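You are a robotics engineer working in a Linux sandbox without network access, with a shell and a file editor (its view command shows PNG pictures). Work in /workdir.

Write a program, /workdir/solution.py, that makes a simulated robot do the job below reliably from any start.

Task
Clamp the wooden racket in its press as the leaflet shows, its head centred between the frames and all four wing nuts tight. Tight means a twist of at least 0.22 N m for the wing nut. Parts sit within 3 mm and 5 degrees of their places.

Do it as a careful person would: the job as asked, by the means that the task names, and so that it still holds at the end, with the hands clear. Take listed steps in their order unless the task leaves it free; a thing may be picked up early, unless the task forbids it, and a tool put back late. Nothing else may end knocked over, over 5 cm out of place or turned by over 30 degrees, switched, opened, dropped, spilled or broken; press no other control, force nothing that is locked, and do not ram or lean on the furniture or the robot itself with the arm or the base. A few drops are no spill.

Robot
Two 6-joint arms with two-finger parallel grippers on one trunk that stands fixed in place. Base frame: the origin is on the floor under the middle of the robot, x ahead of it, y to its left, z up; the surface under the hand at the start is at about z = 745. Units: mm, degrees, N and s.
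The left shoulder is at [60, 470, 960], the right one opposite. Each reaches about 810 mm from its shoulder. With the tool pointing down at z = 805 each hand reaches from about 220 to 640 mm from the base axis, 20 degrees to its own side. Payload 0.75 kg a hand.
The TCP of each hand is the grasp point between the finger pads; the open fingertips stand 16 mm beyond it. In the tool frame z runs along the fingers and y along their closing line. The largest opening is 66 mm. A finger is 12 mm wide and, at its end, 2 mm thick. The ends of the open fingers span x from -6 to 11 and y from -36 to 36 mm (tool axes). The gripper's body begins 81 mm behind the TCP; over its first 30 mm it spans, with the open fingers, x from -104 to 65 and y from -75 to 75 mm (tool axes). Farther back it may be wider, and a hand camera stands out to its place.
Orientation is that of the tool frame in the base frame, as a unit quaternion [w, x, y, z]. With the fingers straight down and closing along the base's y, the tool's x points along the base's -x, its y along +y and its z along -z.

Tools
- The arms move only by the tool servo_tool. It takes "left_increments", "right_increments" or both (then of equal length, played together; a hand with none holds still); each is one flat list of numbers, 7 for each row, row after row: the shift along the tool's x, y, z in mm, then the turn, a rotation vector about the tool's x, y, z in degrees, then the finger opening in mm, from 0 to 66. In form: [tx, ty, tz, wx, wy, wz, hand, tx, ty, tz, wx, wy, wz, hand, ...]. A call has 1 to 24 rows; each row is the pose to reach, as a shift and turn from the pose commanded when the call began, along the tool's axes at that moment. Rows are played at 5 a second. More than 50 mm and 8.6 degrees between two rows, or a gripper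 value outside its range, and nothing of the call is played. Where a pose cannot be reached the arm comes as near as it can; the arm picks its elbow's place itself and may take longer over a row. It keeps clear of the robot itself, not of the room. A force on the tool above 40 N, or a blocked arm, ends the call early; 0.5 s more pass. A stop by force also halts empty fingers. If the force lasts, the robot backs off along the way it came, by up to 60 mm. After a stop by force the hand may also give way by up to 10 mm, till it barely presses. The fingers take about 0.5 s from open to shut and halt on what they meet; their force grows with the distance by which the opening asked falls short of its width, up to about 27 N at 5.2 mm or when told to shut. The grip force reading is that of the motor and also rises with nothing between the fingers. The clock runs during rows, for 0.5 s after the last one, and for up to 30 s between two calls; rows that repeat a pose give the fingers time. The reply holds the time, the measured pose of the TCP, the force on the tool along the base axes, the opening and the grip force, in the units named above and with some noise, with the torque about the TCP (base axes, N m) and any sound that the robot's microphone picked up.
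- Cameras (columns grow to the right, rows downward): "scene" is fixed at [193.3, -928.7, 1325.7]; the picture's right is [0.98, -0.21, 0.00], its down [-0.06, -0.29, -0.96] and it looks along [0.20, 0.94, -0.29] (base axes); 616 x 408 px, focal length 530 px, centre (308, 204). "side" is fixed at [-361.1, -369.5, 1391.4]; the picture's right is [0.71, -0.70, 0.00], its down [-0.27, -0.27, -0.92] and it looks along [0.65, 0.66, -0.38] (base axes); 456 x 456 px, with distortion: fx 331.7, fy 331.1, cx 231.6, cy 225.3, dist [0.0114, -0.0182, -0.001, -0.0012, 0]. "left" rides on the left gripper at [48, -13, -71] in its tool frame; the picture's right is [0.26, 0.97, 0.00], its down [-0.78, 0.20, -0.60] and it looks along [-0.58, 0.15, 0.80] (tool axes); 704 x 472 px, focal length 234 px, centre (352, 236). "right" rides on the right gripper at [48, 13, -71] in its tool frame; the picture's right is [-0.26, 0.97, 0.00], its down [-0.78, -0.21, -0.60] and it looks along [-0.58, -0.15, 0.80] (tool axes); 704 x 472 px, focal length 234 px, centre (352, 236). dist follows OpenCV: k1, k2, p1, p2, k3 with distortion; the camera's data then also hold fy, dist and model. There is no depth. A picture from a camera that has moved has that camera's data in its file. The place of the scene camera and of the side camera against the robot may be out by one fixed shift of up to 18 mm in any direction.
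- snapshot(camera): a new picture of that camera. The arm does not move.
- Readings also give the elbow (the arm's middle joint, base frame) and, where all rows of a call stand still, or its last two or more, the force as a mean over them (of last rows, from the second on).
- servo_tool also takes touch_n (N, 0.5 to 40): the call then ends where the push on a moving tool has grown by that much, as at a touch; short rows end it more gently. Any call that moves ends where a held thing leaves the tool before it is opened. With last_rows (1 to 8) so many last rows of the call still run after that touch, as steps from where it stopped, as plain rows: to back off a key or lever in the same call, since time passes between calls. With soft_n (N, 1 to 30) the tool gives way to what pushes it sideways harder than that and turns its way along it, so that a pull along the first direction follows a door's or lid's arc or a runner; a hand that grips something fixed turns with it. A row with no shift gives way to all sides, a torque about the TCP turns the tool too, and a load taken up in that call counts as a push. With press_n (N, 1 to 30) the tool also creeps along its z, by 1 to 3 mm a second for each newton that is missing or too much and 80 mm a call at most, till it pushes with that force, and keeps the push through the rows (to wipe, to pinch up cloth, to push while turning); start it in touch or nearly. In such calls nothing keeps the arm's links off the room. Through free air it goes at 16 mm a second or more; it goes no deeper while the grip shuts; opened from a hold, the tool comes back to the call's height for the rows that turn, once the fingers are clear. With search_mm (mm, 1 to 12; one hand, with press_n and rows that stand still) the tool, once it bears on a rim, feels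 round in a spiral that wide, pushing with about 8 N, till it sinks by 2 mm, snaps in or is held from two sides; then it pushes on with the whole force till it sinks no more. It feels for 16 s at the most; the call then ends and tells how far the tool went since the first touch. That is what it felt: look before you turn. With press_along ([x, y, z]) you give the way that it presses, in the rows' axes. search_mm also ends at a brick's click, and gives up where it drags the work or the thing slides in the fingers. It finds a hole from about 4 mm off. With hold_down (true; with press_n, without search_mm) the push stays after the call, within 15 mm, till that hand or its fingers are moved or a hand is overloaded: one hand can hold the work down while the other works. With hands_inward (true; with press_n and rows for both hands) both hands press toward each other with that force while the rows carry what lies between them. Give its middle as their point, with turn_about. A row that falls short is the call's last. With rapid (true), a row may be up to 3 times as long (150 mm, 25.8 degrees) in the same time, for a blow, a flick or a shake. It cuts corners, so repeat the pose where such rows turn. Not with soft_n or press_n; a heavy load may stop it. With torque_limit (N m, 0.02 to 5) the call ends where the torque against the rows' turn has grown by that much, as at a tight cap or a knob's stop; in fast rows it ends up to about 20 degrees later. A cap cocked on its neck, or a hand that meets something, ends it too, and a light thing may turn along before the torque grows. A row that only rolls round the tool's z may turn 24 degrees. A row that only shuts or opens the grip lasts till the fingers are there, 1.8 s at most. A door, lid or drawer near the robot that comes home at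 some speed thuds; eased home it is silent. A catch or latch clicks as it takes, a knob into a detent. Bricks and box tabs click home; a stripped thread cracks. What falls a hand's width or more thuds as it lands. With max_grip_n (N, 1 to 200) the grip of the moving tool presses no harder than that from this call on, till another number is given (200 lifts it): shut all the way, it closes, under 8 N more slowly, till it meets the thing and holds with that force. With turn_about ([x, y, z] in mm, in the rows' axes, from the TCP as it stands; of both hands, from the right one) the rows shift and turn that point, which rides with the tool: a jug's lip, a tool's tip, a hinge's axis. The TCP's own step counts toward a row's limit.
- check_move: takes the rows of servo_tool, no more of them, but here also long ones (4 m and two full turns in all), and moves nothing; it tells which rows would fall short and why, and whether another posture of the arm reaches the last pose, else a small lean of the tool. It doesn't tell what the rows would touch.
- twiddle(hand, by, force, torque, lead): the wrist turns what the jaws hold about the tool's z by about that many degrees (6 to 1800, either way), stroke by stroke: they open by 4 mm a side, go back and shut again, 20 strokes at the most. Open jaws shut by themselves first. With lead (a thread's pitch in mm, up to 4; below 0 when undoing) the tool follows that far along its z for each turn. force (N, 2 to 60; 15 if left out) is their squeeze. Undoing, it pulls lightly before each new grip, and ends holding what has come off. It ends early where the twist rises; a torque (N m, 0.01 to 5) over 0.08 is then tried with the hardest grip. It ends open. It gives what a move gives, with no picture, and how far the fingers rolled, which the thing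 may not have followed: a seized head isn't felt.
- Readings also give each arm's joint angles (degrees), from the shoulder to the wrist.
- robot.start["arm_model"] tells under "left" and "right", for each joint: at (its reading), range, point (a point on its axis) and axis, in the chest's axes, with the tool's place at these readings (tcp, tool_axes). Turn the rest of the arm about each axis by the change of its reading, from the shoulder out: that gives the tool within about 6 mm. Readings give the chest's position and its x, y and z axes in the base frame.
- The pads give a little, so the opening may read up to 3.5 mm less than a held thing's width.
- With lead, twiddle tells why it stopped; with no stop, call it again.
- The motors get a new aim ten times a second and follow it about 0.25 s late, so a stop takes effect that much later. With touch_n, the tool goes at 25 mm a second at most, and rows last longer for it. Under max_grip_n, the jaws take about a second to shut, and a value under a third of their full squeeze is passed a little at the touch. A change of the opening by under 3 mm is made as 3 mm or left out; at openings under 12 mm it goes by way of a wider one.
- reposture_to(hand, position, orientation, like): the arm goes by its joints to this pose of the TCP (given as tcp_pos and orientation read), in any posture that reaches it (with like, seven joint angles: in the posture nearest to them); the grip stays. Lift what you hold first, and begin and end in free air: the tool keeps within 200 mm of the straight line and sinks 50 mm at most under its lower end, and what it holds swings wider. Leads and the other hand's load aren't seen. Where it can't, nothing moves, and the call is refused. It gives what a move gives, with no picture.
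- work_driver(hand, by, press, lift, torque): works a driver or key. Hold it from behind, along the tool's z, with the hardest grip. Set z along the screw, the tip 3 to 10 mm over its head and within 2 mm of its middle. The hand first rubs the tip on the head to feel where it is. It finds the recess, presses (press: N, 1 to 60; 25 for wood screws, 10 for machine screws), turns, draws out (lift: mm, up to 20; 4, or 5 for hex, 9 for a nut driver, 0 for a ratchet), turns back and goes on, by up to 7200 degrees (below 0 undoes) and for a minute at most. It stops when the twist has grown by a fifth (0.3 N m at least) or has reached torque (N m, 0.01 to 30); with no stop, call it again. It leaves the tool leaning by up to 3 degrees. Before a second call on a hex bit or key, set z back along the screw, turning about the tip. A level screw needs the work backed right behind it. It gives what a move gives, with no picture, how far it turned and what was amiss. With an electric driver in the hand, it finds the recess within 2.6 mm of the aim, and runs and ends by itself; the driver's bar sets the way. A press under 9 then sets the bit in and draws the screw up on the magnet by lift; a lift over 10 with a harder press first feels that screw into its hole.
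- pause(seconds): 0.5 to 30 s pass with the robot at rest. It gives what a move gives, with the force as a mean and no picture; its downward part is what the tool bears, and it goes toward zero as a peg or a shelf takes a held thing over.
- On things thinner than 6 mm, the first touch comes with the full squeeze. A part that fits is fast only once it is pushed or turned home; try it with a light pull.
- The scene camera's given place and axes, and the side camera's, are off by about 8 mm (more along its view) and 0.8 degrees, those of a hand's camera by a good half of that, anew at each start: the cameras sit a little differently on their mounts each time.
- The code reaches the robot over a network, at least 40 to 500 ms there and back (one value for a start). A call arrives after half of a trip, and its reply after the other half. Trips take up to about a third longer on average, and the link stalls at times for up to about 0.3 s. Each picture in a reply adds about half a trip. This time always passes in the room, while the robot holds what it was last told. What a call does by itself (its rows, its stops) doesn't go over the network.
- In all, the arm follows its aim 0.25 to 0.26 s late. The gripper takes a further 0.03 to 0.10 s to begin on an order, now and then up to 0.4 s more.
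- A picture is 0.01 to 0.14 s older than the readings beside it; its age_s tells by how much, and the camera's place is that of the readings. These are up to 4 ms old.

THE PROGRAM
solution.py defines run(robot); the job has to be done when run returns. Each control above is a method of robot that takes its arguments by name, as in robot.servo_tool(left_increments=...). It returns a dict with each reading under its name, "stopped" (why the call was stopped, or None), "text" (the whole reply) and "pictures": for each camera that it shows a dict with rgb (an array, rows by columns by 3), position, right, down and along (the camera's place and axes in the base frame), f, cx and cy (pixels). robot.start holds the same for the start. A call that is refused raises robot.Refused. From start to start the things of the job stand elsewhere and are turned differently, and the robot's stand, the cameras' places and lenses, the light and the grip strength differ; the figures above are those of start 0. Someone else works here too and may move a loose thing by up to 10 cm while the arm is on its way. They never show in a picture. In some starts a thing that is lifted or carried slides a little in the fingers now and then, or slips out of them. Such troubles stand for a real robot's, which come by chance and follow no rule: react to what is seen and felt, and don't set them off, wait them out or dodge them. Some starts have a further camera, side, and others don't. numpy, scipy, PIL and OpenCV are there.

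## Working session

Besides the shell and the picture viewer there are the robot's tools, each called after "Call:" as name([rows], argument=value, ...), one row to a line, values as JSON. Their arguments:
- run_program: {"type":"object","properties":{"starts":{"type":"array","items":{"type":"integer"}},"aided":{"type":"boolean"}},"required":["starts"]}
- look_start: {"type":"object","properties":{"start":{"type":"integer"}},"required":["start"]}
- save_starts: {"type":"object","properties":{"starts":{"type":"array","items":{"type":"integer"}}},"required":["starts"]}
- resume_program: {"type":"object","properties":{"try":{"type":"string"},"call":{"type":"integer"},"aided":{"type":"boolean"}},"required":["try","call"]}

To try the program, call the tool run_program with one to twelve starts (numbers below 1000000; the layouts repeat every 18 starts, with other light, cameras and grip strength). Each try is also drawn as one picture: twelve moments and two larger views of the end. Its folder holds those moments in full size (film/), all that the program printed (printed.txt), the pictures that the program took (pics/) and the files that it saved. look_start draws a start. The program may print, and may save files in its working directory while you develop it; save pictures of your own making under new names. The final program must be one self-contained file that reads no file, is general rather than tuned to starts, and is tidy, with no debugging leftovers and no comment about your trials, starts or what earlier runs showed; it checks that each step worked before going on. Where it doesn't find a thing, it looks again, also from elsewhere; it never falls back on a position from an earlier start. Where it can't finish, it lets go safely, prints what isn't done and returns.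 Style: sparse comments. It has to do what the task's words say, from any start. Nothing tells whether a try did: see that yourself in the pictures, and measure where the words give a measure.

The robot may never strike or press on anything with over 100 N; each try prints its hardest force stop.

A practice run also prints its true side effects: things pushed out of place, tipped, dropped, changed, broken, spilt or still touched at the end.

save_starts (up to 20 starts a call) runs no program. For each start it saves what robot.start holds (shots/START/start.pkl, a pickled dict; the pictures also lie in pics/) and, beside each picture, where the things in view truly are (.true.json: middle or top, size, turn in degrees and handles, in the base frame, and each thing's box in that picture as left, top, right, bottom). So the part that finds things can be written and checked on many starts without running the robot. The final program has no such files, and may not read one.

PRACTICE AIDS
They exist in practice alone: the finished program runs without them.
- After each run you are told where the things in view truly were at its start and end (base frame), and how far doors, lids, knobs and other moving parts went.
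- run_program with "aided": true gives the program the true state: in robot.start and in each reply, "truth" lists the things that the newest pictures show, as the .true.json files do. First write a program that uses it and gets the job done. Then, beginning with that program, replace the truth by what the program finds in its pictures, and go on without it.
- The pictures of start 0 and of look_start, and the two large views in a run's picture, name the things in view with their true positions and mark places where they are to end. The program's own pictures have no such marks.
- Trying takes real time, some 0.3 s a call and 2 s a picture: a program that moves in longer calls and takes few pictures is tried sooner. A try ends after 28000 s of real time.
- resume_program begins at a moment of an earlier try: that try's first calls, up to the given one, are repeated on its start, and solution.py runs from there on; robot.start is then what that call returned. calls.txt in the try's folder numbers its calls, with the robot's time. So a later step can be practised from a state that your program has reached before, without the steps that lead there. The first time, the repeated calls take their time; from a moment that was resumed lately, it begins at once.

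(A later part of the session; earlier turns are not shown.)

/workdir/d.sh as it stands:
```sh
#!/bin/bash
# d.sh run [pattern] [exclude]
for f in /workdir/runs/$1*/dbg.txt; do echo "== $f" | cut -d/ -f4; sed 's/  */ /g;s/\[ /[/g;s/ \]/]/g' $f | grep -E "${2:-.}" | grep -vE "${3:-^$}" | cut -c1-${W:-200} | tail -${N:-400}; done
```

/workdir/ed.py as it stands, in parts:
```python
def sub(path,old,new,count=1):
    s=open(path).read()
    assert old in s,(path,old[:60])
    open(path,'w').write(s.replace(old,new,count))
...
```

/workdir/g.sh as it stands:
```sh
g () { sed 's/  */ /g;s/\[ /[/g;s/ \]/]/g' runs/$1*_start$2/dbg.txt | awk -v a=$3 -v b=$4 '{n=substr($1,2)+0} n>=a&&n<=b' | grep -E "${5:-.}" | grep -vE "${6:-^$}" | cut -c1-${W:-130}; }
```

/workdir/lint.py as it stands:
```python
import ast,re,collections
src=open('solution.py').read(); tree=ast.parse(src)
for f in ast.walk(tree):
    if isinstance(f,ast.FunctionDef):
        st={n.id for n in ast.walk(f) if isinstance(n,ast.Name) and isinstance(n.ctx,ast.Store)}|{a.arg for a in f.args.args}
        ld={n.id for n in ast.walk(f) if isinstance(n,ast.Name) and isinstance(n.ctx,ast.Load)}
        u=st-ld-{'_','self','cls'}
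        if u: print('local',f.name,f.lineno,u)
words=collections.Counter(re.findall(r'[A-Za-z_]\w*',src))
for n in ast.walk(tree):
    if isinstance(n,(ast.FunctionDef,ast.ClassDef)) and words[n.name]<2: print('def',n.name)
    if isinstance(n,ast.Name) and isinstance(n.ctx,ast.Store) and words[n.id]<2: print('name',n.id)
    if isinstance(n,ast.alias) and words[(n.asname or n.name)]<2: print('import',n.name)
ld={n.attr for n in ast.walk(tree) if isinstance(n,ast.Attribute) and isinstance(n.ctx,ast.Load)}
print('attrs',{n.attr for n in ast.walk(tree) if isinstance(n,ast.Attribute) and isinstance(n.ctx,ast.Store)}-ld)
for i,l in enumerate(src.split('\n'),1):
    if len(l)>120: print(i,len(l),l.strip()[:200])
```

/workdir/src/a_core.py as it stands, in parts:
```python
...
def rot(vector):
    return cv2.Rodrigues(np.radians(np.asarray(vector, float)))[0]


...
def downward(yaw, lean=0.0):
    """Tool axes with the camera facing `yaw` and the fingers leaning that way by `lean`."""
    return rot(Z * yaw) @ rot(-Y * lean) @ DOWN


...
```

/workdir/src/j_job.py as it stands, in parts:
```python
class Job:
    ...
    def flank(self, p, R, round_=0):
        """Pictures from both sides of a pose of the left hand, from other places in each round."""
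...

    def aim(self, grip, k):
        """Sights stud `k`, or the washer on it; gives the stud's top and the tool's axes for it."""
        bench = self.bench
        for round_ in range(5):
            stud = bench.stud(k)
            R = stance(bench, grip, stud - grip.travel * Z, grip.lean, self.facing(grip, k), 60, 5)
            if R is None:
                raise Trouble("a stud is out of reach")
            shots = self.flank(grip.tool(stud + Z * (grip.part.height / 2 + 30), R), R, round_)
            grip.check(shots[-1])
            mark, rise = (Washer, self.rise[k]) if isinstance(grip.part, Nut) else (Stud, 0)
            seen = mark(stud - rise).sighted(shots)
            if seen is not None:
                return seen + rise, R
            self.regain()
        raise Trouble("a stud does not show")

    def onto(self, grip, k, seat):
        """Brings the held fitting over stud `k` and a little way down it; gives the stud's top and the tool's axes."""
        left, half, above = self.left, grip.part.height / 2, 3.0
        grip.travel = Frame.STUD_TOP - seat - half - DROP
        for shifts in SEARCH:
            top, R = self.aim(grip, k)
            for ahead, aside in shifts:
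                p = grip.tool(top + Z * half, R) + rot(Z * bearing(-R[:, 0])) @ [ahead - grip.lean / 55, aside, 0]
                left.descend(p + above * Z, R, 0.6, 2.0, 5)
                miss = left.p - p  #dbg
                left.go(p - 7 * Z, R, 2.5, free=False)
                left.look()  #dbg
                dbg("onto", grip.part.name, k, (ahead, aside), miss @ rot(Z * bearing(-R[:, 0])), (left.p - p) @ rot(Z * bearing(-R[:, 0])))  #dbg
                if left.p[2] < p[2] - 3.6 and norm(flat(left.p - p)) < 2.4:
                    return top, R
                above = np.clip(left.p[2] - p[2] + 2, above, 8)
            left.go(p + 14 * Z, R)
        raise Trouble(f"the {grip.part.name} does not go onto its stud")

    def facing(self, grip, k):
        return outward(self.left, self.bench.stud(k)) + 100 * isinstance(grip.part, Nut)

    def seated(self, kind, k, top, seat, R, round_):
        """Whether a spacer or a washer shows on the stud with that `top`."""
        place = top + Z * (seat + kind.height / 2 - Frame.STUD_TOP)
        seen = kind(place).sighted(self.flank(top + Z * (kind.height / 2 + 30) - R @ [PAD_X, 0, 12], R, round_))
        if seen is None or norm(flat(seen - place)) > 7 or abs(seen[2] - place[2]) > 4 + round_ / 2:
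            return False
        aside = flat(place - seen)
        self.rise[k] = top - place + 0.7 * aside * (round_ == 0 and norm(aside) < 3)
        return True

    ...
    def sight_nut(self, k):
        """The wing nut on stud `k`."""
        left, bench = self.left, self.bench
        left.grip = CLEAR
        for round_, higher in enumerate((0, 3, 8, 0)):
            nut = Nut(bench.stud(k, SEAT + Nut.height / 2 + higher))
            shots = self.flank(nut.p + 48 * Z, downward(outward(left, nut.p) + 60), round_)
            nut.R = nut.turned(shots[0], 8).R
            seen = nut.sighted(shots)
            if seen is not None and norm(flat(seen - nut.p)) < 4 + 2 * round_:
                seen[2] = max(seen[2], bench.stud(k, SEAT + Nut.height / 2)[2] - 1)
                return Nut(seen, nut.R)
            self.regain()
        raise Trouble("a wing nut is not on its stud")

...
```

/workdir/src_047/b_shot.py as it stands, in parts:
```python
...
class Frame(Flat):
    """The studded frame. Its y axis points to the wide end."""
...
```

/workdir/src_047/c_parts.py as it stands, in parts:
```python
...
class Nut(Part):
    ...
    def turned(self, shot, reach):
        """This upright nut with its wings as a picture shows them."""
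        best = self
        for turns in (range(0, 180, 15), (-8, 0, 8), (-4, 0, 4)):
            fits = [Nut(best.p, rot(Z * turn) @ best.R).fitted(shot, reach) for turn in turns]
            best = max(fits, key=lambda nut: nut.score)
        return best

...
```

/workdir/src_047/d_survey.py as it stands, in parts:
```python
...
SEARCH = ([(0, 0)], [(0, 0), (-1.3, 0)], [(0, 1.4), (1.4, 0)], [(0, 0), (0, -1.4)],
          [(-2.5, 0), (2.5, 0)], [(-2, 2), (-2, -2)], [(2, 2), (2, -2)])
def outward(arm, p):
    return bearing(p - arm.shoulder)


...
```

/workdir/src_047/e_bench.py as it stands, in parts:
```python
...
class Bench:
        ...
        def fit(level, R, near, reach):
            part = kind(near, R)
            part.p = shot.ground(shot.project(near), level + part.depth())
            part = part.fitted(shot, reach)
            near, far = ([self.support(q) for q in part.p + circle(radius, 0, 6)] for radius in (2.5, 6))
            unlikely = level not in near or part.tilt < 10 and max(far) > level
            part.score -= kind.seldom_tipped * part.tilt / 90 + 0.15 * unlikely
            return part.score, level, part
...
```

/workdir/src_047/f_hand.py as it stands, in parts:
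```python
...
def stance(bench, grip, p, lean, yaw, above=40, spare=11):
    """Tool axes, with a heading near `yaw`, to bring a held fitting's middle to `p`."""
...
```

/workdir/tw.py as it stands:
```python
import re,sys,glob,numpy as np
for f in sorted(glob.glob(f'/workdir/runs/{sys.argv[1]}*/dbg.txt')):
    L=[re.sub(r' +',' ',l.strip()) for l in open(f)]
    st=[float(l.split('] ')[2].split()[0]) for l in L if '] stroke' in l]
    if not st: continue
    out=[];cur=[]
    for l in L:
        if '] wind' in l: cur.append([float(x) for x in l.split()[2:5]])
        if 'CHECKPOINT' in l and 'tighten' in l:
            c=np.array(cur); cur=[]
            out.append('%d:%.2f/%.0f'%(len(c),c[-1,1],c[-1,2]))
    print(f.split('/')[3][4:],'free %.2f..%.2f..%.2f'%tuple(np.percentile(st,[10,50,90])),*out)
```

```bash
cd /workdir && cat > e21.py <<'E'
from ed import *
sub(J,'''    def aim(self, grip, k):
        """Sights stud `k`, or the washer on it; gives the stud's top and the tool's axes for it."""
        bench = self.bench
        for round_ in range(5):
            stud = bench.stud(k)
            R = stance(bench, grip, stud - grip.travel * Z, grip.lean, self.facing(grip, k), 60, 5)
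''','''    def afresh(self, round_):
        """A turn of the camera that gets repeated looks away from glare."""
        return (0, 0, 30, -30)[(round_ + self.retries) % 4]

    def aim(self, grip, k, first):
        """Sights stud `k`, or the washer on it; gives the stud's top and the tool's axes for it."""
        bench = self.bench
        for round_ in range(first, first + 5):
            stud = bench.stud(k)
            yaw = outward(self.left, stud) + 100 * isinstance(grip.part, Nut) + self.afresh(round_)
            R = stance(bench, grip, stud - grip.travel * Z, grip.lean, yaw, 60, 5)
''')
sub(J,'''        for shifts in SEARCH:
            top, R = self.aim(grip, k)
''','''        for index, shifts in enumerate(SEARCH):
            top, R = self.aim(grip, k, index // 2)
''')
sub(J,'''    def facing(self, grip, k):
        return outward(self.left, self.bench.stud(k)) + 100 * isinstance(grip.part, Nut)

''','')
sub(J,'''        place = top + Z * (seat + kind.height / 2 - Frame.STUD_TOP)
        seen = kind''','''        place = top + Z * (seat + kind.height / 2 - Frame.STUD_TOP)
        R = rot(Z * self.afresh(round_) * (round_ > 0)) @ R
        seen = kind''')
sub(J,'''            shots = self.flank(nut.p + 48 * Z, downward(outward(left, nut.p) + 60), round_)
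            nut.R = nut.turned(shots[0], 8).R
''','''            shots = self.flank(nut.p + 48 * Z, downward(outward(left, nut.p) + 60 + self.afresh(round_)), round_)
            nut.R = max((nut.turned(shot, 8) for shot in shots), key=lambda fit: fit.score).R
''')
E
python3 e21.py && python3 build.py --final && python3 lint.py && python3 build.py --job && sed -n '/def seated/,/def comb/p' src/j_job.py
```

```text
local rim_edge 476 {'outside'}
local confirmed 581 {'shot'}
local outline 628 {'eye'}
local check 1413 {'shot'}
def run
attrs set()
    def seated(self, kind, k, top, seat, R, round_):
        """Whether a spacer or a washer shows on the stud with that `top`."""
        place = top + Z * (seat + kind.height / 2 - Frame.STUD_TOP)
        R = rot(Z * self.afresh(round_) * (round_ > 0)) @ R
        seen = kind(place).sighted(self.flank(top + Z * (kind.height / 2 + 30) - R @ [PAD_X, 0, 12], R, round_))
        if seen is None or norm(flat(seen - place)) > 7 or abs(seen[2] - place[2]) > 4 + round_ / 2:
            return False
        aside = flat(place - seen)
        self.rise[k] = top - place + 0.7 * aside * (round_ == 0 and norm(aside) < 3)
        return True

    def comb(self, top, level, R):
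```

Call:
run_program(starts=[219,237,218,220,221,223,224,225,227,228,229,255])

```text
start 219: the program ran to its end; ended at 3617 s after 1874 calls; force stops 0; side effects: none; picture: runs/048_start219/film.png
truly, at the start (base frame, mm): studded press frame middle [470.0, 164.0, 768.0], turned -91.0 degrees; wooden racket middle [322.0, 283.0, 756.0], turned -91.0 degrees; top press frame middle [601.0, 472.0, 759.0], turned -99.0 degrees; black spacer middle [285.0, -167.0, 759.0], turned -18.0 degrees; steel washer middle [331.0, -127.0, 763.0], turned 93.0 degrees; black spacer middle [426.0, -128.0, 759.0], turned 64.0 degrees; steel washer middle [334.0, -183.0, 763.0], turned 93.0 degrees; black spacer middle [281.0, -268.0, 759.0], turned 124.0 degrees; steel washer middle [337.0, -239.0, 763.0], turned 93.0 degrees; black spacer middle [477.0, -181.0, 750.0], turned 49.0 degrees; steel washer middle [340.0, -295.0, 763.0], turned 93.0 degrees; wing nut middle [389.0, -124.0, 764.0], turned -177.0 degrees; wing nut middle [392.0, -180.0, 764.0], turned -177.0 degrees; wing nut middle [395.0, -236.0, 764.0], turned -177.0 degrees; wing nut middle [398.0, -292.0, 764.0], turned -177.0 degrees; fittings board middle [336.0, -211.0, 753.0], turned -87.0 degrees
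truly, at the end (base frame, mm): studded press frame middle [471.0, 161.0, 768.0], turned -92.0 degrees; wooden racket middle [462.0, -43.0, 760.0], turned -92.0 degrees; top press frame middle [469.0, 162.0, 780.0], turned -92.0 degrees; black spacer middle [573.0, 276.0, 760.0], turned 17.0 degrees; steel washer middle [572.0, 276.0, 777.0], turned 143.0 degrees; black spacer middle [376.0, 283.0, 760.0], turned 121.0 degrees; steel washer middle [377.0, 283.0, 777.0], turned 83.0 degrees; black spacer middle [390.0, 46.0, 760.0], turned 141.0 degrees; steel washer middle [543.0, 41.0, 777.0], turned 107.0 degrees; black spacer middle [543.0, 41.0, 760.0], turned 91.0 degrees; steel washer middle [389.0, 46.0, 777.0], turned 68.0 degrees; wing nut middle [573.0, 275.0, 788.0], turned -79.0 degrees; wing nut middle [377.0, 282.0, 788.0], turned -10.0 degrees; wing nut middle [543.0, 40.0, 789.0], turned 158.0 degrees; wing nut middle [389.0, 46.0, 789.0], turned 44.0 degrees; fittings board middle [335.0, -215.0, 753.0], turned -88.0 degrees
The racket is clamped in its press.

start 237: the program ran to its end; ended at 2854 s after 1595 calls; force stops 0; side effects: none; picture: runs/048_start237/film.png
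truly, at the start (base frame, mm): studded press frame middle [470.0, 164.0, 768.0], turned -91.0 degrees; wooden racket middle [322.0, 283.0, 756.0], turned -91.0 degrees; top press frame middle [601.0, 472.0, 759.0], turned -99.0 degrees; black spacer middle [285.0, -167.0, 759.0], turned -18.0 degrees; steel washer middle [331.0, -127.0, 763.0], turned 93.0 degrees; black spacer middle [426.0, -128.0, 759.0], turned 64.0 degrees; steel washer middle [334.0, -183.0, 763.0], turned 93.0 degrees; black spacer middle [281.0, -268.0, 759.0], turned 124.0 degrees; steel washer middle [337.0, -239.0, 763.0], turned 93.0 degrees; black spacer middle [477.0, -181.0, 750.0], turned 49.0 degrees; steel washer middle [340.0, -295.0, 763.0], turned 93.0 degrees; wing nut middle [389.0, -124.0, 764.0], turned -177.0 degrees; wing nut middle [392.0, -180.0, 764.0], turned -177.0 degrees; wing nut middle [395.0, -236.0, 764.0], turned -177.0 degrees; wing nut middle [398.0, -292.0, 764.0], turned -177.0 degrees; fittings board middle [336.0, -211.0, 753.0], turned -87.0 degrees
truly, at the end (base frame, mm): studded press frame middle [483.0, 160.0, 768.0], turned -93.0 degrees; wooden racket middle [473.0, -45.0, 760.0], turned -93.0 degrees; top press frame middle [481.0, 161.0, 780.0], turned -93.0 degrees; steel washer middle [587.0, 273.0, 777.0], turned 143.0 degrees; steel washer middle [391.0, 284.0, 777.0], turned 52.0 degrees; steel washer middle [553.0, 38.0, 777.0], turned 100.0 degrees; black spacer middle [553.0, 38.0, 760.0], turned 91.0 degrees; steel washer middle [399.0, 47.0, 777.0], turned 66.0 degrees; wing nut middle [587.0, 272.0, 788.0], turned -77.0 degrees; wing nut middle [391.0, 283.0, 788.0], turned -12.0 degrees; wing nut middle [553.0, 38.0, 789.0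], turned 5.0 degrees; wing nut middle [400.0, 46.0, 789.0], turned 49.0 degrees; fittings board middle [338.0, -227.0, 753.0], turned -89.0 degrees; red scrap tray middle [491.0, -525.0, 759.0], turned -90.0 degrees; white butt cap middle [471.0, -639.0, 760.0], turned -90.0 degrees
The racket is clamped in its press.

start 218: the program ran to its end; ended at 2282 s after 1291 calls; force stops 0; side effects: none; picture: runs/048_start218/film.png
truly, at the start (base frame, mm): studded press frame middle [510.0, 258.0, 768.0], turned -91.0 degrees; wooden racket middle [362.0, 376.0, 756.0], turned -91.0 degrees; top press frame middle [698.0, 599.0, 759.0], turned -80.0 degrees; black spacer middle [319.0, -180.0, 759.0], turned -130.0 degrees; steel washer middle [357.0, -10.0, 763.0], turned 91.0 degrees; black spacer middle [485.0, -100.0, 750.0], turned -60.0 degrees; steel washer middle [358.0, -66.0, 763.0], turned 91.0 degrees; black spacer middle [487.0, -20.0, 750.0], turned 152.0 degrees; steel washer middle [360.0, -122.0, 763.0], turned 91.0 degrees; black spacer middle [522.0, -143.0, 750.0], turned -120.0 degrees; steel washer middle [361.0, -178.0, 763.0], turned 91.0 degrees; wing nut middle [418.0, -22.0, 761.0], turned 145.0 degrees; wing nut middle [416.0, -64.0, 764.0], turned -179.0 degrees; wing nut middle [418.0, -120.0, 764.0], turned -179.0 degrees; wing nut middle [419.0, -176.0, 764.0], turned -179.0 degrees; fittings board middle [359.0, -94.0, 753.0], turned -89.0 degrees
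truly, at the end (base frame, mm): studded press frame middle [513.0, 259.0, 768.0], turned -92.0 degrees; wooden racket middle [503.0, 54.0, 760.0], turned -92.0 degrees; top press frame middle [511.0, 260.0, 780.0], turned -92.0 degrees; steel washer middle [615.0, 373.0, 777.0], turned 111.0 degrees; steel washer middle [419.0, 381.0, 777.0], turned 178.0 degrees; black spacer middle [615.0, 373.0, 760.0], turned -173.0 degrees; steel washer middle [584.0, 138.0, 777.0], turned 135.0 degrees; black spacer middle [431.0, 144.0, 760.0], turned -69.0 degrees; steel washer middle [431.0, 145.0, 777.0], turned 129.0 degrees; wing nut middle [585.0, 138.0, 789.0], turned -5.0 degrees; wing nut middle [615.0, 373.0, 788.0], turned -67.0 degrees; wing nut middle [419.0, 381.0, 788.0], turned 10.0 degrees; wing nut middle [431.0, 144.0, 789.0], turned 64.0 degrees; red scrap tray middle [541.0, -425.0, 759.0], turned -90.0 degrees; white butt cap middle [521.0, -539.0, 760.0], turned -90.0 degrees; fittings board middle [362.0, -95.0, 753.0], turned -90.0 degrees
The racket is clamped in its press.

start 220: the program ran to its end; ended at 2241 s after 1265 calls; force stops 0; side effects: none; picture: runs/048_start220/film.png
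truly, at the start (base frame, mm): studded press frame middle [481.0, 209.0, 768.0], turned -91.0 degrees; wooden racket middle [333.0, 327.0, 756.0], turned -91.0 degrees; top press frame middle [633.0, 547.0, 759.0], turned -114.0 degrees; black spacer middle [284.0, -79.0, 759.0], turned 46.0 degrees; steel washer middle [326.0, -61.0, 763.0], turned 90.0 degrees; black spacer middle [427.0, -219.0, 755.0], turned -98.0 degrees; steel washer middle [326.0, -117.0, 763.0], turned 90.0 degrees; black spacer middle [427.0, -115.0, 754.0], turned -79.0 degrees; steel washer middle [326.0, -173.0, 763.0], turned 90.0 degrees; black spacer middle [278.0, -117.0, 759.0], turned 7.0 degrees; steel washer middle [326.0, -229.0, 763.0], turned 90.0 degrees; wing nut middle [369.0, -58.0, 761.0], turned -101.0 degrees; wing nut middle [384.0, -117.0, 764.0], turned -180.0 degrees; wing nut middle [384.0, -173.0, 764.0], turned -180.0 degrees; wing nut middle [384.0, -229.0, 764.0], turned -180.0 degrees; fittings board middle [326.0, -145.0, 753.0], turned -90.0 degrees
truly, at the end (base frame, mm): studded press frame middle [482.0, 216.0, 768.0], turned -92.0 degrees; wooden racket middle [477.0, 12.0, 760.0], turned -91.0 degrees; top press frame middle [481.0, 218.0, 780.0], turned -92.0 degrees; black spacer middle [584.0, 330.0, 760.0], turned 105.0 degrees; steel washer middle [583.0, 330.0, 777.0], turned 169.0 degrees; black spacer middle [401.0, 102.0, 760.0], turned 37.0 degrees; steel washer middle [388.0, 338.0, 777.0], turned 120.0 degrees; black spacer middle [555.0, 96.0, 760.0], turned 76.0 degrees; steel washer middle [554.0, 96.0, 777.0], turned 125.0 degrees; black spacer middle [388.0, 337.0, 760.0], turned 25.0 degrees; steel washer middle [400.0,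 102.0, 777.0], turned 117.0 degrees; wing nut middle [555.0, 96.0, 789.0], turned 9.0 degrees; wing nut middle [584.0, 331.0, 788.0], turned -77.0 degrees; wing nut middle [388.0, 338.0, 788.0], turned -17.0 degrees; wing nut middle [401.0, 101.0, 789.0], turned 57.0 degrees; red scrap tray middle [491.0, -475.0, 759.0], turned -90.0 degrees
The racket is clamped in its press.

start 221: the program ran to its end; ended at 2046 s after 1178 calls; force stops 0; side effects: none; picture: runs/048_start221/film.png
truly, at the start (base frame, mm): studded press frame middle [471.0, 312.0, 768.0], turned -91.0 degrees; wooden racket middle [324.0, 432.0, 756.0], turned -91.0 degrees; top press frame middle [571.0, 635.0, 759.0], turned -90.0 degrees; black spacer middle [290.0, 29.0, 759.0], turned 3.0 degrees; steel washer middle [326.0, 39.0, 763.0], turned 90.0 degrees; black spacer middle [462.0, 15.0, 750.0], turned -136.0 degrees; steel washer middle [326.0, -17.0, 763.0], turned 90.0 degrees; black spacer middle [279.0, -15.0, 759.0], turned -156.0 degrees; steel washer middle [326.0, -73.0, 763.0], turned 90.0 degrees; black spacer middle [467.0, -45.0, 750.0], turned 99.0 degrees; steel washer middle [326.0, -129.0, 763.0], turned 90.0 degrees; wing nut middle [406.0, 33.0, 761.0], turned -134.0 degrees; wing nut middle [402.0, -27.0, 761.0], turned 113.0 degrees; wing nut middle [384.0, -73.0, 764.0], turned 180.0 degrees; wing nut middle [384.0, -129.0, 764.0], turned 180.0 degrees; fittings board middle [326.0, -45.0, 753.0], turned -90.0 degrees
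truly, at the end (base frame, mm): studded press frame middle [467.0, 316.0, 768.0], turned -93.0 degrees; wooden racket middle [459.0, 111.0, 760.0], turned -92.0 degrees; top press frame middle [467.0, 317.0, 780.0], turned -92.0 degrees; black spacer middle [570.0, 429.0, 760.0], turned 70.0 degrees; steel washer middle [570.0, 430.0, 777.0], turned 173.0 degrees; black spacer middle [539.0, 195.0, 760.0], turned -123.0 degrees; steel washer middle [375.0, 439.0, 777.0], turned 167.0 degrees; black spacer middle [375.0, 439.0, 760.0], turned -107.0 degrees; steel washer middle [538.0, 195.0, 777.0], turned 147.0 degrees; black spacer middle [385.0, 202.0, 760.0], turned 88.0 degrees; steel washer middle [384.0, 203.0, 777.0], turned 92.0 degrees; wing nut middle [375.0, 438.0, 788.0], turned -11.0 degrees; wing nut middle [385.0, 202.0, 789.0], turned 59.0 degrees; wing nut middle [570.0, 430.0, 788.0], turned -71.0 degrees; wing nut middle [539.0, 195.0, 789.0], turned 6.0 degrees; red scrap tray middle [491.0, -375.0, 759.0], turned -90.0 degrees
The racket is clamped in its press.

start 223: the program ran to its end; ended at 2614 s after 1276 calls; force stops 0; side effects: none; picture: runs/048_start223/film.png
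truly, at the start (base frame, mm): studded press frame middle [510.0, 311.0, 768.0], turned -90.0 degrees; wooden racket middle [360.0, 426.0, 756.0], turned -90.0 degrees; top press frame middle [714.0, 633.0, 759.0], turned -92.0 degrees; black spacer middle [317.0, -4.0, 759.0], turned -20.0 degrees; steel washer middle [374.0, 23.0, 763.0], turned 94.0 degrees; black spacer middle [534.0, -55.0, 750.0], turned -81.0 degrees; steel washer middle [378.0, -33.0, 763.0], turned 94.0 degrees; black spacer middle [345.0, -114.0, 759.0], turned 107.0 degrees; steel washer middle [382.0, -89.0, 763.0], turned 94.0 degrees; black spacer middle [325.0, -54.0, 759.0], turned -146.0 degrees; steel washer middle [386.0, -144.0, 763.0], turned 94.0 degrees; wing nut middle [416.0, 13.0, 761.0], turned 151.0 degrees; wing nut middle [436.0, -28.0, 764.0], turned -176.0 degrees; wing nut middle [440.0, -84.0, 764.0], turned -176.0 degrees; wing nut middle [444.0, -140.0, 764.0], turned -176.0 degrees; fittings board middle [380.0, -61.0, 753.0], turned -86.0 degrees
truly, at the end (base frame, mm): studded press frame middle [510.0, 319.0, 768.0], turned -92.0 degrees; wooden racket middle [504.0, 115.0, 760.0], turned -92.0 degrees; top press frame middle [509.0, 321.0, 780.0], turned -92.0 degrees; black spacer middle [613.0, 433.0, 760.0], turned 33.0 degrees; steel washer middle [612.0, 434.0, 777.0], turned -175.0 degrees; black spacer middle [429.0, 204.0, 760.0], turned -43.0 degrees; steel washer middle [417.0, 442.0, 777.0], turned -173.0 degrees; black spacer middle [583.0, 199.0, 760.0], turned 137.0 degrees; steel washer middle [582.0, 199.0, 777.0], turned 145.0 degrees; black spacer middle [416.0, 441.0, 760.0], turned -94.0 degrees; steel washer middle [428.0, 205.0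, 777.0], turned 137.0 degrees; wing nut middle [583.0, 198.0, 789.0], turned -165.0 degrees; wing nut middle [613.0, 433.0, 788.0], turned -69.0 degrees; wing nut middle [417.0, 441.0, 788.0], turned 6.0 degrees; wing nut middle [429.0, 204.0, 789.0], turned 68.0 degrees; white butt cap middle [521.0, -489.0, 760.0], turned -90.0 degrees
The racket is clamped in its press.

start 224: the program ran to its end; ended at 1986 s after 1175 calls; force stops 0; side effects: none; picture: runs/048_start224/film.png
truly, at the start (base frame, mm): studded press frame middle [469.0, 359.0, 768.0], turned -89.0 degrees; wooden racket middle [317.0, 471.0, 756.0], turned -89.0 degrees; top press frame middle [591.0, 729.0, 759.0], turned -82.0 degrees; black spacer middle [432.0, 58.0, 750.0], turned -114.0 degrees; steel washer middle [326.0, 89.0, 763.0], turned 90.0 degrees; black spacer middle [476.0, 56.0, 750.0], turned 48.0 degrees; steel washer middle [326.0, 33.0, 763.0], turned 90.0 degrees; black spacer middle [400.0, -91.0, 759.0], turned -6.0 degrees; steel washer middle [326.0, -23.0, 763.0], turned 90.0 degrees; black spacer middle [469.0, -19.0, 750.0], turned 102.0 degrees; steel washer middle [326.0, -79.0, 763.0], turned 90.0 degrees; wing nut middle [384.0, 89.0, 764.0], turned -180.0 degrees; wing nut middle [384.0, 33.0, 764.0], turned -180.0 degrees; wing nut middle [384.0, -23.0, 764.0], turned -180.0 degrees; wing nut middle [396.0, -58.0, 761.0], turned 10.0 degrees; fittings board middle [326.0, 5.0, 753.0], turned -90.0 degrees
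truly, at the end (base frame, mm): studded press frame middle [467.0, 365.0, 768.0], turned -93.0 degrees; wooden racket middle [456.0, 161.0, 760.0], turned -93.0 degrees; top press frame middle [466.0, 365.0, 780.0], turned -93.0 degrees; black spacer middle [570.0, 477.0, 760.0], turned -115.0 degrees; steel washer middle [570.0, 478.0, 777.0], turned 176.0 degrees; black spacer middle [375.0, 487.0, 760.0], turned 89.0 degrees; steel washer middle [375.0, 488.0, 777.0], turned 178.0 degrees; black spacer middle [384.0, 250.0, 760.0], turned -15.0 degrees; steel washer middle [538.0, 244.0, 777.0], turned 146.0 degrees; black spacer middle [538.0, 243.0, 760.0], turned 117.0 degrees; steel washer middle [384.0, 252.0, 777.0], turned 170.0 degrees; wing nut middle [571.0, 478.0, 788.0], turned 105.0 degrees; wing nut middle [375.0, 488.0, 788.0], turned -179.0 degrees; wing nut middle [538.0, 243.0, 789.0], turned 13.0 degrees; wing nut middle [384.0, 251.0, 789.0], turned 61.0 degrees; white butt cap middle [471.0, -439.0, 760.0], turned -90.0 degrees
The racket is clamped in its press.

start 225: the program ran to its end; ended at 3168 s after 1445 calls; force stops 0; side effects: none; picture: runs/048_start225/film.png
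truly, at the start (base frame, mm): studded press frame middle [524.0, 266.0, 768.0], turned -89.0 degrees; wooden racket middle [373.0, 380.0, 756.0], turned -89.0 degrees; top press frame middle [638.0, 607.0, 759.0], turned -80.0 degrees; black spacer middle [475.0, -22.0, 755.0], turned 124.0 degrees; steel washer middle [373.0, -21.0, 763.0], turned 95.0 degrees; black spacer middle [318.0, -64.0, 759.0], turned 109.0 degrees; steel washer middle [378.0, -77.0, 763.0], turned 95.0 degrees; black spacer middle [518.0, -38.0, 750.0], turned 86.0 degrees; steel washer middle [383.0, -133.0, 763.0], turned 95.0 degrees; black spacer middle [328.0, -194.0, 759.0], turned 95.0 degrees; steel washer middle [388.0, -189.0, 763.0], turned 95.0 degrees; wing nut middle [431.0, -16.0, 764.0], turned -175.0 degrees; wing nut middle [444.0, -74.0, 761.0], turned 56.0 degrees; wing nut middle [441.0, -128.0, 764.0], turned -175.0 degrees; wing nut middle [465.0, -176.0, 761.0], turned -47.0 degrees; fittings board middle [381.0, -105.0, 753.0], turned -85.0 degrees
truly, at the end (base frame, mm): studded press frame middle [518.0, 266.0, 768.0], turned -90.0 degrees; wooden racket middle [514.0, 63.0, 760.0], turned -91.0 degrees; top press frame middle [518.0, 267.0, 780.0], turned -91.0 degrees; black spacer middle [440.0, 150.0, 760.0], turned -119.0 degrees; steel washer middle [617.0, 384.0, 777.0], turned -174.0 degrees; black spacer middle [617.0, 383.0, 760.0], turned 157.0 degrees; steel washer middle [421.0, 386.0, 777.0], turned 142.0 degrees; black spacer middle [421.0, 385.0, 760.0], turned 151.0 degrees; steel washer middle [594.0, 148.0, 777.0], turned 132.0 degrees; black spacer middle [594.0, 148.0, 760.0], turned 13.0 degrees; steel washer middle [439.0, 150.0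, 777.0], turned 132.0 degrees; wing nut middle [617.0, 384.0, 788.0], turned -62.0 degrees; wing nut middle [594.0, 148.0, 789.0], turned -164.0 degrees; wing nut middle [421.0, 385.0, 788.0], turned 8.0 degrees; wing nut middle [440.0, 149.0, 789.0], turned -81.0 degrees; red scrap tray middle [541.0, -425.0, 759.0], turned -90.0 degrees
The racket is clamped in its press.

start 227: the program ran to its end; ended at 1923 s after 1087 calls; force stops 0; side effects: none; picture: runs/048_start227/film.png
truly, at the start (base frame, mm): studded press frame middle [469.0, 317.0, 768.0], turned -89.0 degrees; wooden racket middle [317.0, 429.0, 756.0], turned -89.0 degrees; top press frame middle [593.0, 636.0, 759.0], turned -89.0 degrees; black spacer middle [275.0, -52.0, 759.0], turned -113.0 degrees; steel washer middle [330.0, 40.0, 763.0], turned 89.0 degrees; black spacer middle [463.0, -130.0, 750.0], turned 59.0 degrees; steel washer middle [329.0, -16.0, 763.0], turned 89.0 degrees; black spacer middle [468.0, -15.0, 750.0], turned 162.0 degrees; steel washer middle [328.0, -72.0, 763.0], turned 89.0 degrees; black spacer middle [287.0, -142.0, 759.0], turned -23.0 degrees; steel washer middle [328.0, -128.0, 763.0], turned 89.0 degrees; wing nut middle [388.0, 39.0, 764.0], turned 179.0 degrees; wing nut middle [387.0, -17.0, 764.0], turned 179.0 degrees; wing nut middle [369.0, -59.0, 761.0], turned 65.0 degrees; wing nut middle [386.0, -129.0, 764.0], turned 179.0 degrees; fittings board middle [329.0, -44.0, 753.0], turned -91.0 degrees
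truly, at the end (base frame, mm): studded press frame middle [461.0, 326.0, 768.0], turned -91.0 degrees; wooden racket middle [455.0, 121.0, 760.0], turned -91.0 degrees; top press frame middle [459.0, 326.0, 780.0], turned -91.0 degrees; black spacer middle [560.0, 442.0, 760.0], turned -47.0 degrees; steel washer middle [560.0, 443.0, 777.0], turned 83.0 degrees; black spacer middle [382.0, 208.0, 760.0], turned 98.0 degrees; steel washer middle [364.0, 446.0, 777.0], turned 169.0 degrees; steel washer middle [535.0, 207.0, 777.0], turned 131.0 degrees; black spacer middle [536.0, 206.0, 760.0], turned 20.0 degrees; steel washer middle [381.0, 210.0, 777.0], turned 105.0 degrees; wing nut middle [560.0, 442.0, 788.0], turned 116.0 degrees; wing nut middle [364.0, 445.0, 788.0], turned -15.0 degrees; wing nut middle [382.0, 209.0, 789.0], turned -120.0 degrees; wing nut middle [536.0, 206.0, 789.0], turned 11.0 degrees; white butt cap middle [471.0, -489.0, 760.0], turned -90.0 degrees; red scrap tray middle [491.0, -375.0, 759.0], turned -90.0 degrees
The racket is clamped in its press.

start 228: the program ran to its end; ended at 2342 s after 1278 calls; force stops 0; side effects: none; picture: runs/048_start228/film.png
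truly, at the start (base frame, mm): studded press frame middle [531.0, 270.0, 768.0], turned -90.0 degrees; wooden racket middle [381.0, 386.0, 756.0], turned -90.0 degrees; top press frame middle [651.0, 591.0, 759.0], turned -96.0 degrees; black spacer middle [316.0, -11.0, 759.0], turned 90.0 degrees; steel washer middle [376.0, -11.0, 763.0], turned 90.0 degrees; black spacer middle [480.0, -38.0, 754.0], turned -162.0 degrees; steel washer middle [376.0, -67.0, 763.0], turned 90.0 degrees; black spacer middle [535.0, -161.0, 750.0], turned 143.0 degrees; steel washer middle [376.0, -123.0, 763.0], turned 90.0 degrees; black spacer middle [316.0, -179.0, 759.0], turned 90.0 degrees; steel washer middle [376.0, -179.0, 763.0], turned 90.0 degrees; wing nut middle [434.0, -11.0, 764.0], turned -180.0 degrees; wing nut middle [434.0, -67.0, 764.0], turned -180.0 degrees; wing nut middle [421.0, -101.0, 761.0], turned -10.0 degrees; wing nut middle [434.0, -179.0, 764.0], turned -180.0 degrees; fittings board middle [376.0, -95.0, 753.0], turned -90.0 degrees
truly, at the end (base frame, mm): studded press frame middle [533.0, 269.0, 768.0], turned -92.0 degrees; wooden racket middle [529.0, 64.0, 760.0], turned -91.0 degrees; top press frame middle [532.0, 270.0, 780.0], turned -92.0 degrees; black spacer middle [635.0, 384.0, 760.0], turned 140.0 degrees; steel washer middle [634.0, 384.0, 777.0], turned 179.0 degrees; black spacer middle [607.0, 149.0, 760.0], turned -78.0 degrees; steel washer middle [439.0, 390.0, 777.0], turned 163.0 degrees; steel washer middle [606.0, 149.0, 777.0], turned 131.0 degrees; black spacer middle [439.0, 390.0, 760.0], turned 151.0 degrees; steel washer middle [452.0, 154.0, 777.0], turned 127.0 degrees; wing nut middle [635.0, 384.0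, 788.0], turned -68.0 degrees; wing nut middle [439.0, 390.0, 788.0], turned -168.0 degrees; wing nut middle [453.0, 153.0, 789.0], turned -114.0 degrees; wing nut middle [607.0, 149.0, 789.0], turned 16.0 degrees; red scrap tray middle [541.0, -425.0, 759.0], turned -90.0 degrees; white butt cap middle [521.0, -539.0, 760.0], turned -90.0 degrees
The racket is clamped in its press.

start 229: the program ran to its end; ended at 2388 s after 1355 calls; force stops 0; side effects: none; picture: runs/048_start229/film.png
truly, at the start (base frame, mm): studded press frame middle [458.0, 218.0, 768.0], turned -89.0 degrees; wooden racket middle [307.0, 333.0, 756.0], turned -89.0 degrees; top press frame middle [598.0, 540.0, 759.0], turned -74.0 degrees; black spacer middle [427.0, -67.0, 755.0], turned 15.0 degrees; steel washer middle [326.0, -61.0, 763.0], turned 90.0 degrees; black spacer middle [480.0, -94.0, 750.0], turned 161.0 degrees; steel washer middle [326.0, -117.0, 763.0], turned 90.0 degrees; black spacer middle [281.0, -130.0, 759.0], turned -175.0 degrees; steel washer middle [326.0, -173.0, 763.0], turned 90.0 degrees; black spacer middle [475.0, -148.0, 750.0], turned 176.0 degrees; steel washer middle [326.0, -229.0, 763.0], turned 90.0 degrees; wing nut middle [384.0, -61.0, 764.0], turned -180.0 degrees; wing nut middle [375.0, -135.0, 761.0], turned -126.0 degrees; wing nut middle [384.0, -173.0, 764.0], turned 180.0 degrees; wing nut middle [376.0, -238.0, 761.0], turned -89.0 degrees; fittings board middle [326.0, -145.0, 753.0], turned -90.0 degrees
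truly, at the end (base frame, mm): studded press frame middle [459.0, 225.0, 768.0], turned -92.0 degrees; wooden racket middle [448.0, 20.0, 760.0], turned -93.0 degrees; top press frame middle [457.0, 226.0, 780.0], turned -92.0 degrees; black spacer middle [377.0, 110.0, 760.0], turned 56.0 degrees; steel washer middle [561.0, 339.0, 777.0], turned 172.0 degrees; black spacer middle [366.0, 347.0, 760.0], turned 104.0 degrees; steel washer middle [365.0, 348.0, 777.0], turned 123.0 degrees; black spacer middle [562.0, 339.0, 760.0], turned -118.0 degrees; steel washer middle [530.0, 104.0, 777.0], turned 131.0 degrees; black spacer middle [531.0, 104.0, 760.0], turned 108.0 degrees; steel washer middle [376.0, 111.0, 777.0], turned 117.0 degrees; wing nut middle [562.0, 339.0, 788.0], turned -75.0 degrees; wing nut middle [531.0, 104.0, 789.0], turned -176.0 degrees; wing nut middle [366.0, 347.0, 788.0], turned -3.0 degrees; wing nut middle [377.0, 110.0, 789.0], turned -124.0 degrees; red scrap tray middle [491.0, -475.0, 759.0], turned -90.0 degrees
The racket is clamped in its press.

start 255: the program ran to its end; ended at 2472 s after 1445 calls; force stops 0; side effects: none; picture: runs/048_start255/film.png
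truly, at the start (base frame, mm): studded press frame middle [470.0, 164.0, 768.0], turned -91.0 degrees; wooden racket middle [322.0, 283.0, 756.0], turned -91.0 degrees; top press frame middle [601.0, 472.0, 759.0], turned -99.0 degrees; black spacer middle [285.0, -167.0, 759.0], turned -18.0 degrees; steel washer middle [331.0, -127.0, 763.0], turned 93.0 degrees; black spacer middle [426.0, -128.0, 759.0], turned 64.0 degrees; steel washer middle [334.0, -183.0, 763.0], turned 93.0 degrees; black spacer middle [281.0, -268.0, 759.0], turned 124.0 degrees; steel washer middle [337.0, -239.0, 763.0], turned 93.0 degrees; black spacer middle [477.0, -181.0, 750.0], turned 49.0 degrees; steel washer middle [340.0, -295.0, 763.0], turned 93.0 degrees; wing nut middle [389.0, -124.0, 764.0], turned -177.0 degrees; wing nut middle [392.0, -180.0, 764.0], turned -177.0 degrees; wing nut middle [395.0, -236.0, 764.0], turned -177.0 degrees; wing nut middle [398.0, -292.0, 764.0], turned -177.0 degrees; fittings board middle [336.0, -211.0, 753.0], turned -87.0 degrees
truly, at the end (base frame, mm): studded press frame middle [473.0, 164.0, 768.0], turned -93.0 degrees; wooden racket middle [462.0, -40.0, 760.0], turned -93.0 degrees; top press frame middle [471.0, 165.0, 780.0], turned -93.0 degrees; black spacer middle [577.0, 276.0, 760.0], turned 18.0 degrees; steel washer middle [577.0, 277.0, 777.0], turned 161.0 degrees; black spacer middle [382.0, 287.0, 760.0], turned 119.0 degrees; steel washer middle [381.0, 287.0, 777.0], turned 98.0 degrees; black spacer middle [389.0, 50.0, 760.0], turned 139.0 degrees; steel washer middle [544.0, 42.0, 777.0], turned 114.0 degrees; black spacer middle [543.0, 42.0, 760.0], turned 93.0 degrees; steel washer middle [389.0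, 50.0, 777.0], turned 107.0 degrees; wing nut middle [577.0, 277.0, 788.0], turned -81.0 degrees; wing nut middle [381.0, 287.0, 788.0], turned -17.0 degrees; wing nut middle [544.0, 42.0, 789.0], turned 39.0 degrees; wing nut middle [390.0, 50.0, 789.0], turned 54.0 degrees; fittings board middle [337.0, -215.0, 753.0], turned -88.0 degrees
The racket is clamped in its press.
```

```bash
cd /workdir && cp -r src src_048 && W=170 ./d.sh 048_start 'TROUBLE'; python3 tw.py 048 | cut -c1-200; N=1 W=150 ./d.sh 048_start 'REL' | grep REL; for d in runs/048_*; do echo $d $(grep -c '\] onto ' $d/dbg.txt) $(grep -c '\] racket \[' $d/dbg.txt) $(grep -c 'restage' $d/dbg.txt) $(grep -c 'top over' $d/dbg.txt); done
```

```text
048_start218
048_start219
[498] TROUBLE slip_on the washer has turned in the fingers
[559] TROUBLE slip_on the left hand cannot reach [330. 379. 834.]
[600] TROUBLE slip_on the left hand cannot reach [327. 448. 834.]
[658] TROUBLE slip_on the washer has turned in the fingers
[697] TROUBLE slip_on the left hand cannot reach [330. 379. 835.]
[1082] TROUBLE start_nut the left arm was stopped: stopped in row 5 (left hand): the held thing left the tool; the commanded pose is now the measured one
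048_start220
048_start221
048_start223
048_start224
048_start225
[822] TROUBLE start_nut the wing nut is not in the fingers
[915] TROUBLE start_nut the wing nut is no longer there
048_start227
048_start228
048_start229
048_start237
[259] TROUBLE slip_on the spacer is no longer there
048_start255
start218 free 0.01..0.03..0.07 30:0.35/13 28:0.37/13 20:0.33/14 27:0.47/13 6:0.51/14 6:0.55/14 7:0.51/14 11:0.34/14
start219 free 0.01..0.04..0.07 50:0.37/13 58:0.36/13 33:0.34/14 32:0.38/14 9:0.65/13 7:0.61/14 9:0.48/13 10:0.38/13
start220 free 0.01..0.04..0.07 28:0.40/14 22:0.44/14 38:0.37/14 38:0.36/13 6:0.60/14 11:0.35/14 8:0.54/13 8:0.44/13
start221 free 0.01..0.04..0.08 51:0.35/13 54:0.39/14 18:0.38/14 24:0.37/13 6:0.49/13 6:0.57/13 10:0.49/13 9:0.39/13
start223 free 0.00..0.05..0.08 32:0.39/14 50:0.35/14 29:0.35/14 26:0.40/13 6:0.56/14 6:0.47/13 6:0.48/13 9:0.42/14
start224 free 0.01..0.05..0.10 31:0.38/13 23:0.35/14 34:0.38/14 40:0.38/13 7:0.60/14 9:0.55/13 8:0.43/14 8:0.35/13
start225 free 0.01..0.04..0.08 28:0.35/14 29:0.38/13 35:0.34/13 27:0.34/14 6:0.56/14 6:0.58/14 14:0.45/14 10:0.41/14
start227 free 0.02..0.05..0.08 27:0.34/13 18:0.35/14 27:0.38/14 33:0.39/13 13:0.62/14 15:0.51/14 11:0.49/13 8:0.39/14
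start228 free 0.01..0.04..0.08 30:0.36/13 28:0.39/13 24:0.40/13 32:0.34/13 10:0.72/13 6:0.49/13 7:0.46/14 9:0.40/14
start229 free 0.01..0.06..0.10 30:0.39/13 41:0.38/13 24:0.37/14 38:0.36/13 6:0.55/14 16:0.49/14 6:0.52/13 8:0.40/14
start237 free 0.01..0.04..0.07 29:0.35/13 55:0.34/13 23:0.35/3 32:0.36/13 9:0.53/13 12:0.55/13 7:0.56/13 10:0.38/13
start255 free 0.00..0.04..0.07 29:0.38/13 56:0.34/14 36:0.35/14 24:0.36/13 10:0.51/13 10:0.47/13 8:0.51/14 14:0.35/13
[1289] REL [513.55 256.51 -2.36] racket [-0.82 -0.09 -0.15] top [-1.31 0.11 0.02]
[1872] REL [464.34 156.46 -2.36] racket [-0.23 0.46 0.17] top [-1.14 -0.27 -0.12]
[1263] REL [483.98 217.08 -1.96] racket [0.03 0.09 0.72] top [-0.74 0.23 -0.02]
[1176] REL [464.92 299.83 -4.34] racket [0.18 -0.49 0.37] top [-0.16 -1.57 0.33]
[1274] REL [514.81 318.58 -2.11] racket [-0.22 0. 0.67] top [-1.19 0.18 -0.1]
[1173] REL [470.39 363.3 -2.86] racket [0.53 0.78 -0.29] top [-0.26 -0.96 -0.25]
[1443] REL [518.32 260.03 -0.84] racket [-0.26 1.29 -0.53] top [-0.03 -0.23 -0.52]
[1085] REL [455.79 319.74 -1.53] racket [-0.39 0.03 -0.46] top [-0.66 -1. -0.26]
[1276] REL [527.18 270.86 -1.49] racket [-0.04 -0.04 0.47] top [-1.12 -0.13 -0.04]
[1353] REL [475.63 236.47 -1.14] racket [-1.14 -0.36 -0.22] top [-1.42 0.31 0.]
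[1593] REL [475.94 156.37 -3.36] racket [0.27 -0.36 0.24] top [-1.21 0.37 -0.05]
[1443] REL [462.02 162.76 -3.11] racket [-0.23 0.22 0.02] top [-1.17 -0. -0.08]
runs/048_start218 12 18 9 1
runs/048_start219 30 18 14 1
runs/048_start220 12 12 8 2
runs/048_start221 13 13 5 1
runs/048_start223 12 18 7 1
runs/048_start224 14 15 2 1
runs/048_start225 13 17 9 1
runs/048_start227 12 11 4 1
runs/048_start228 16 11 9 1
runs/048_start229 14 16 9 1
runs/048_start237 22 19 11 1
runs/048_start255 17 16 11 1
```

```bash
cd /workdir && . ./g.sh; W=150 g 048 219 440 800 'CHECK|TROUBLE|close|onto|held|sighted|REL|restage' | head -90; W=130 g 048 237 0 2000 'onto' ; grep -h "wind" runs/048_start237/dbg.txt | awk '$5<8' | head -30 | cut -c1-100
```

```text
[449] onto washer 0 (0 0) [0.77 0.57 2.97] [0.76 -0.33 -6.25]
[451] held washer 20.50 [0.65 0.37 0.31 0.23 0.27] [0.11 0.26 0.03]
[457] sighted [1.28 -0.61 -0.1] 0.09
[457] CHECKPOINT 9 slip_on clock 870.70 cpu 35.91
[460] close washer [327.14 -193.33 763.5] [-0.15 0.32 0.] 0.00 0.78 grip right 90.00 0
[466] held washer 20.80 [0.71 0.38 0.34 0.39 0.2] [-0.19 0.03 -0.11]
[466] restage washer [325.34 -137.74 764.7] 0.00 0.00
[479] close washer [323.53 -137.64 763.5] [-1.44 0.79 0.] 0.00 0.68 grip left 285.00 27
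[487] held washer 20.50 [0.53 0.3 0.17 0.23 0.22] [-0.49 0.55 -0.34]
[492] held washer 20.50 [0.6 0.37 0.25 0.26 0.26] [1.9 -0.72 1.15]
[492] sighted [2.03 -1. -1.63] 0.63
[496] onto washer 1 (0 0) [0.46 0.27 2.62] [1.43 1.05 -3.79]
[498] held washer 20.50 [0.11 0.11 0.19 0.04 0.41] [-1.25 -0.74 -0.57]
[498] TROUBLE slip_on the washer has turned in the fingers
[533] close washer [326.85 -141.83 763.5] [-0.37 -0.04 0.] 0.00 0.77 grip right 90.00 0
[539] held washer 20.80 [0.5 0.31 0.23 0.33 0.26] [0.01 -0.37 -0.03]
[539] restage washer [325.33 -137.78 764.7] 0.68 0.00
[550] close washer [323.83 -137.07 763.5] [-1.01 0.9 0.] 0.00 0.71 grip left 285.00 27
[558] held washer 20.50 [0.55 0.29 0.23 0.29 0.21] [-0.12 0.04 -0.07]
[559] TROUBLE slip_on the left hand cannot reach [330. 379. 834.]
[589] close washer [324.51 -136.45 763.5] [-1.13 0.97 0.] 0.00 0.71 grip left 285.00 27
[597] held washer 20.50 [0.67 0.4 0.27 0.28 0.3] [0.08 0.29 0.01]
[600] TROUBLE slip_on the left hand cannot reach [327. 448. 834.]
[633] close washer [325.72 -137.91 763.5] [-1.5 0.68 0.] 0.00 0.68 grip left 285.00 27
[639] held washer 20.50 [0.6 0.32 0.22 0.29 0.2] [0.42 0.24 0.2]
[644] held washer 20.50 [0.68 0.37 0.28 0.3 0.29] [2.47 0.22 1.31]
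[644] sighted [2.5 -1.4 -2.08] 0.82
[656] onto washer 1 (0 0) [-0.33 -0.11 2.78] [0.19 0.08 -6.8]
[658] held washer 20.50 [0.28 0.14 0.29 0.09 0.37] [1.23 -0.7 0.7]
[658] TROUBLE slip_on the washer has turned in the fingers
[690] close washer [326.26 -138.77 763.5] [-1.01 0.88 0.] 0.00 0.72 grip left 285.00 27
[696] held washer 20.50 [0.58 0.32 0.23 0.25 0.21] [0.52 0.28 0.24]
[697] TROUBLE slip_on the left hand cannot reach [330. 379. 835.]
[727] close washer [327.41 -137.95 763.5] [-1.36 1.02 0.] 0.00 0.71 grip left 285.00 27
[735] held washer 20.50 [0.55 0.31 0.21 0.28 0.2] [-0.1 -0.07 -0.04]
[740] held washer 20.50 [0.72 0.37 0.31 0.32 0.33] [1.28 -0.09 0.68]
[740] sighted [1.2 -0.49 -0.57] 0.44
[752] onto washer 1 (0 0) [-0.67 -1.02 2.83] [-0.3 -0.24 -7.18]
[754] held washer 20.50 [0.6 0.31 0.23 0.23 0.22] [0.09 0.01 0.04]
[760] sighted [0.1 -0.14 -0.25] 1.15
[760] CHECKPOINT 10 slip_on clock 1540.60 cpu 121.69
[763] close washer [328.79 -249.37 763.5] [-0.33 0.64 0.] 0.00 0.79 grip right 90.00 0
[769] held washer 20.80 [0.72 0.38 0.34 0.38 0.2] [0.3 -0.03 0.17]
[769] restage washer [325.48 -137.71 764.7] 0.00 0.00
[782] close washer [323.76 -137.25 763.5] [-1.28 0.7 0.] 0.00 0.68 grip left 285.00 27
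[792] held washer 20.50 [0.58 0.31 0.24 0.31 0.23] [-0.09 0.08 -0.05]
[797] held washer 20.50 [0.43 0.23 0.2 0.16 0.21] [0.25 0.34 0.09]
[797] sighted [1.74 -1.63 -2.65] 0.91
[102] onto spacer 0 (0 0) [0.31 0.37 4.48] [2.65 0.46 0.91]
[111] onto spacer 0 (0 0) [0.2 0.29 4.58] [1.78 0.26 0.82]
[123] onto spacer 0 (-1.30 0) [1.32 -0.33 4.04] [0.9 -0.56 -4.93]
[176] onto spacer 1 (0 0) [-0.19 0.32 1.61] [-0.68 -0.16 -6.93]
[229] onto spacer 2 (0 0) [-0.19 -0.5 3.54] [2.86 -0.21 1.4]
[246] onto spacer 2 (0 0) [-0.56 -0.65 -0.72] [-0.2 -0.33 -4.86]
[334] onto spacer 3 (0 0) [0.25 0.09 4.21] [-0.54 -0.07 -6.18]
[474] onto washer 0 (0 0) [-0. 0.11 3.58] [1.92 0.06 -0.49]
[483] onto washer 0 (0 0) [0.25 0.12 3.89] [0.86 0.75 -1.64]
[495] onto washer 0 (-1.30 0) [-0.37 0.15 2.69] [0.55 -0. -6.77]
[548] onto washer 1 (0 0) [0.53 0.72 2.91] [-1.25 -0.58 -6.97]
[597] onto washer 2 (0 0) [-0.1 -0.5 2.76] [1.65 -0.09 -0.51]
[606] onto washer 2 (0 0) [-0.04 0.04 4.72] [0.08 -0.24 -7.52]
[663] onto washer 3 (0 0) [-0.38 -0.11 3.71] [-0.5 0. -7.54]
[726] onto wing nut 0 (0 0) [0.01 0.08 3.55] [-1.06 0.3 -5.69]
[821] onto wing nut 1 (0 0) [-0.03 0.51 2.92] [-0.25 -0.1 -4.55]
[927] onto wing nut 2 (0 0) [0.06 -0.57 4.03] [-0.38 -0.97 0.42]
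[944] onto wing nut 2 (0 0) [-0.37 -1.24 2.55] [-0.19 -1.4 0.18]
[948] onto wing nut 2 (-1.30 0) [-0.48 -0.22 3.03] [0.03 -0.05 -0.93]
[959] onto wing nut 2 (0 1.40) [-0.5 0.22 2.84] [-0.78 0.24 -5.99]
[1069] onto wing nut 3 (0 0) [0.4 -0.15 4.3] [0.58 -2.05 -0.43]
[1078] onto wing nut 3 (0 0) [-0.36 -0.37 3.86] [-2.28 -0.29 -4.85]
[1349] wind 19.18 -0.01 2.90 [369.24 391.31 795.37]
[1350] wind 17.84 0.19 2.90 [369.15 391.24 795.38]
[1351] wind 14.96 0.24 2.90 [369.14 391.49 795.38]
[1352] wind 11.79 0.27 2.90 [369.33 391.88 795.08]
[1353] wind 9.00 0.24 2.90 [369.32 392.28 795.08]
[1354] wind 6.19 0.34 3.10 [369.13 392.87 795.29]
[1355] wind 3.66 0.33 3.10 [369.13 393.17 795.3 ]
[1356] wind 0.63 0.37 3.10 [369.22 393.57 795.2 ]
[1357] wind -2.60 0.35 3.10 [369.3  394.   795.22]
```

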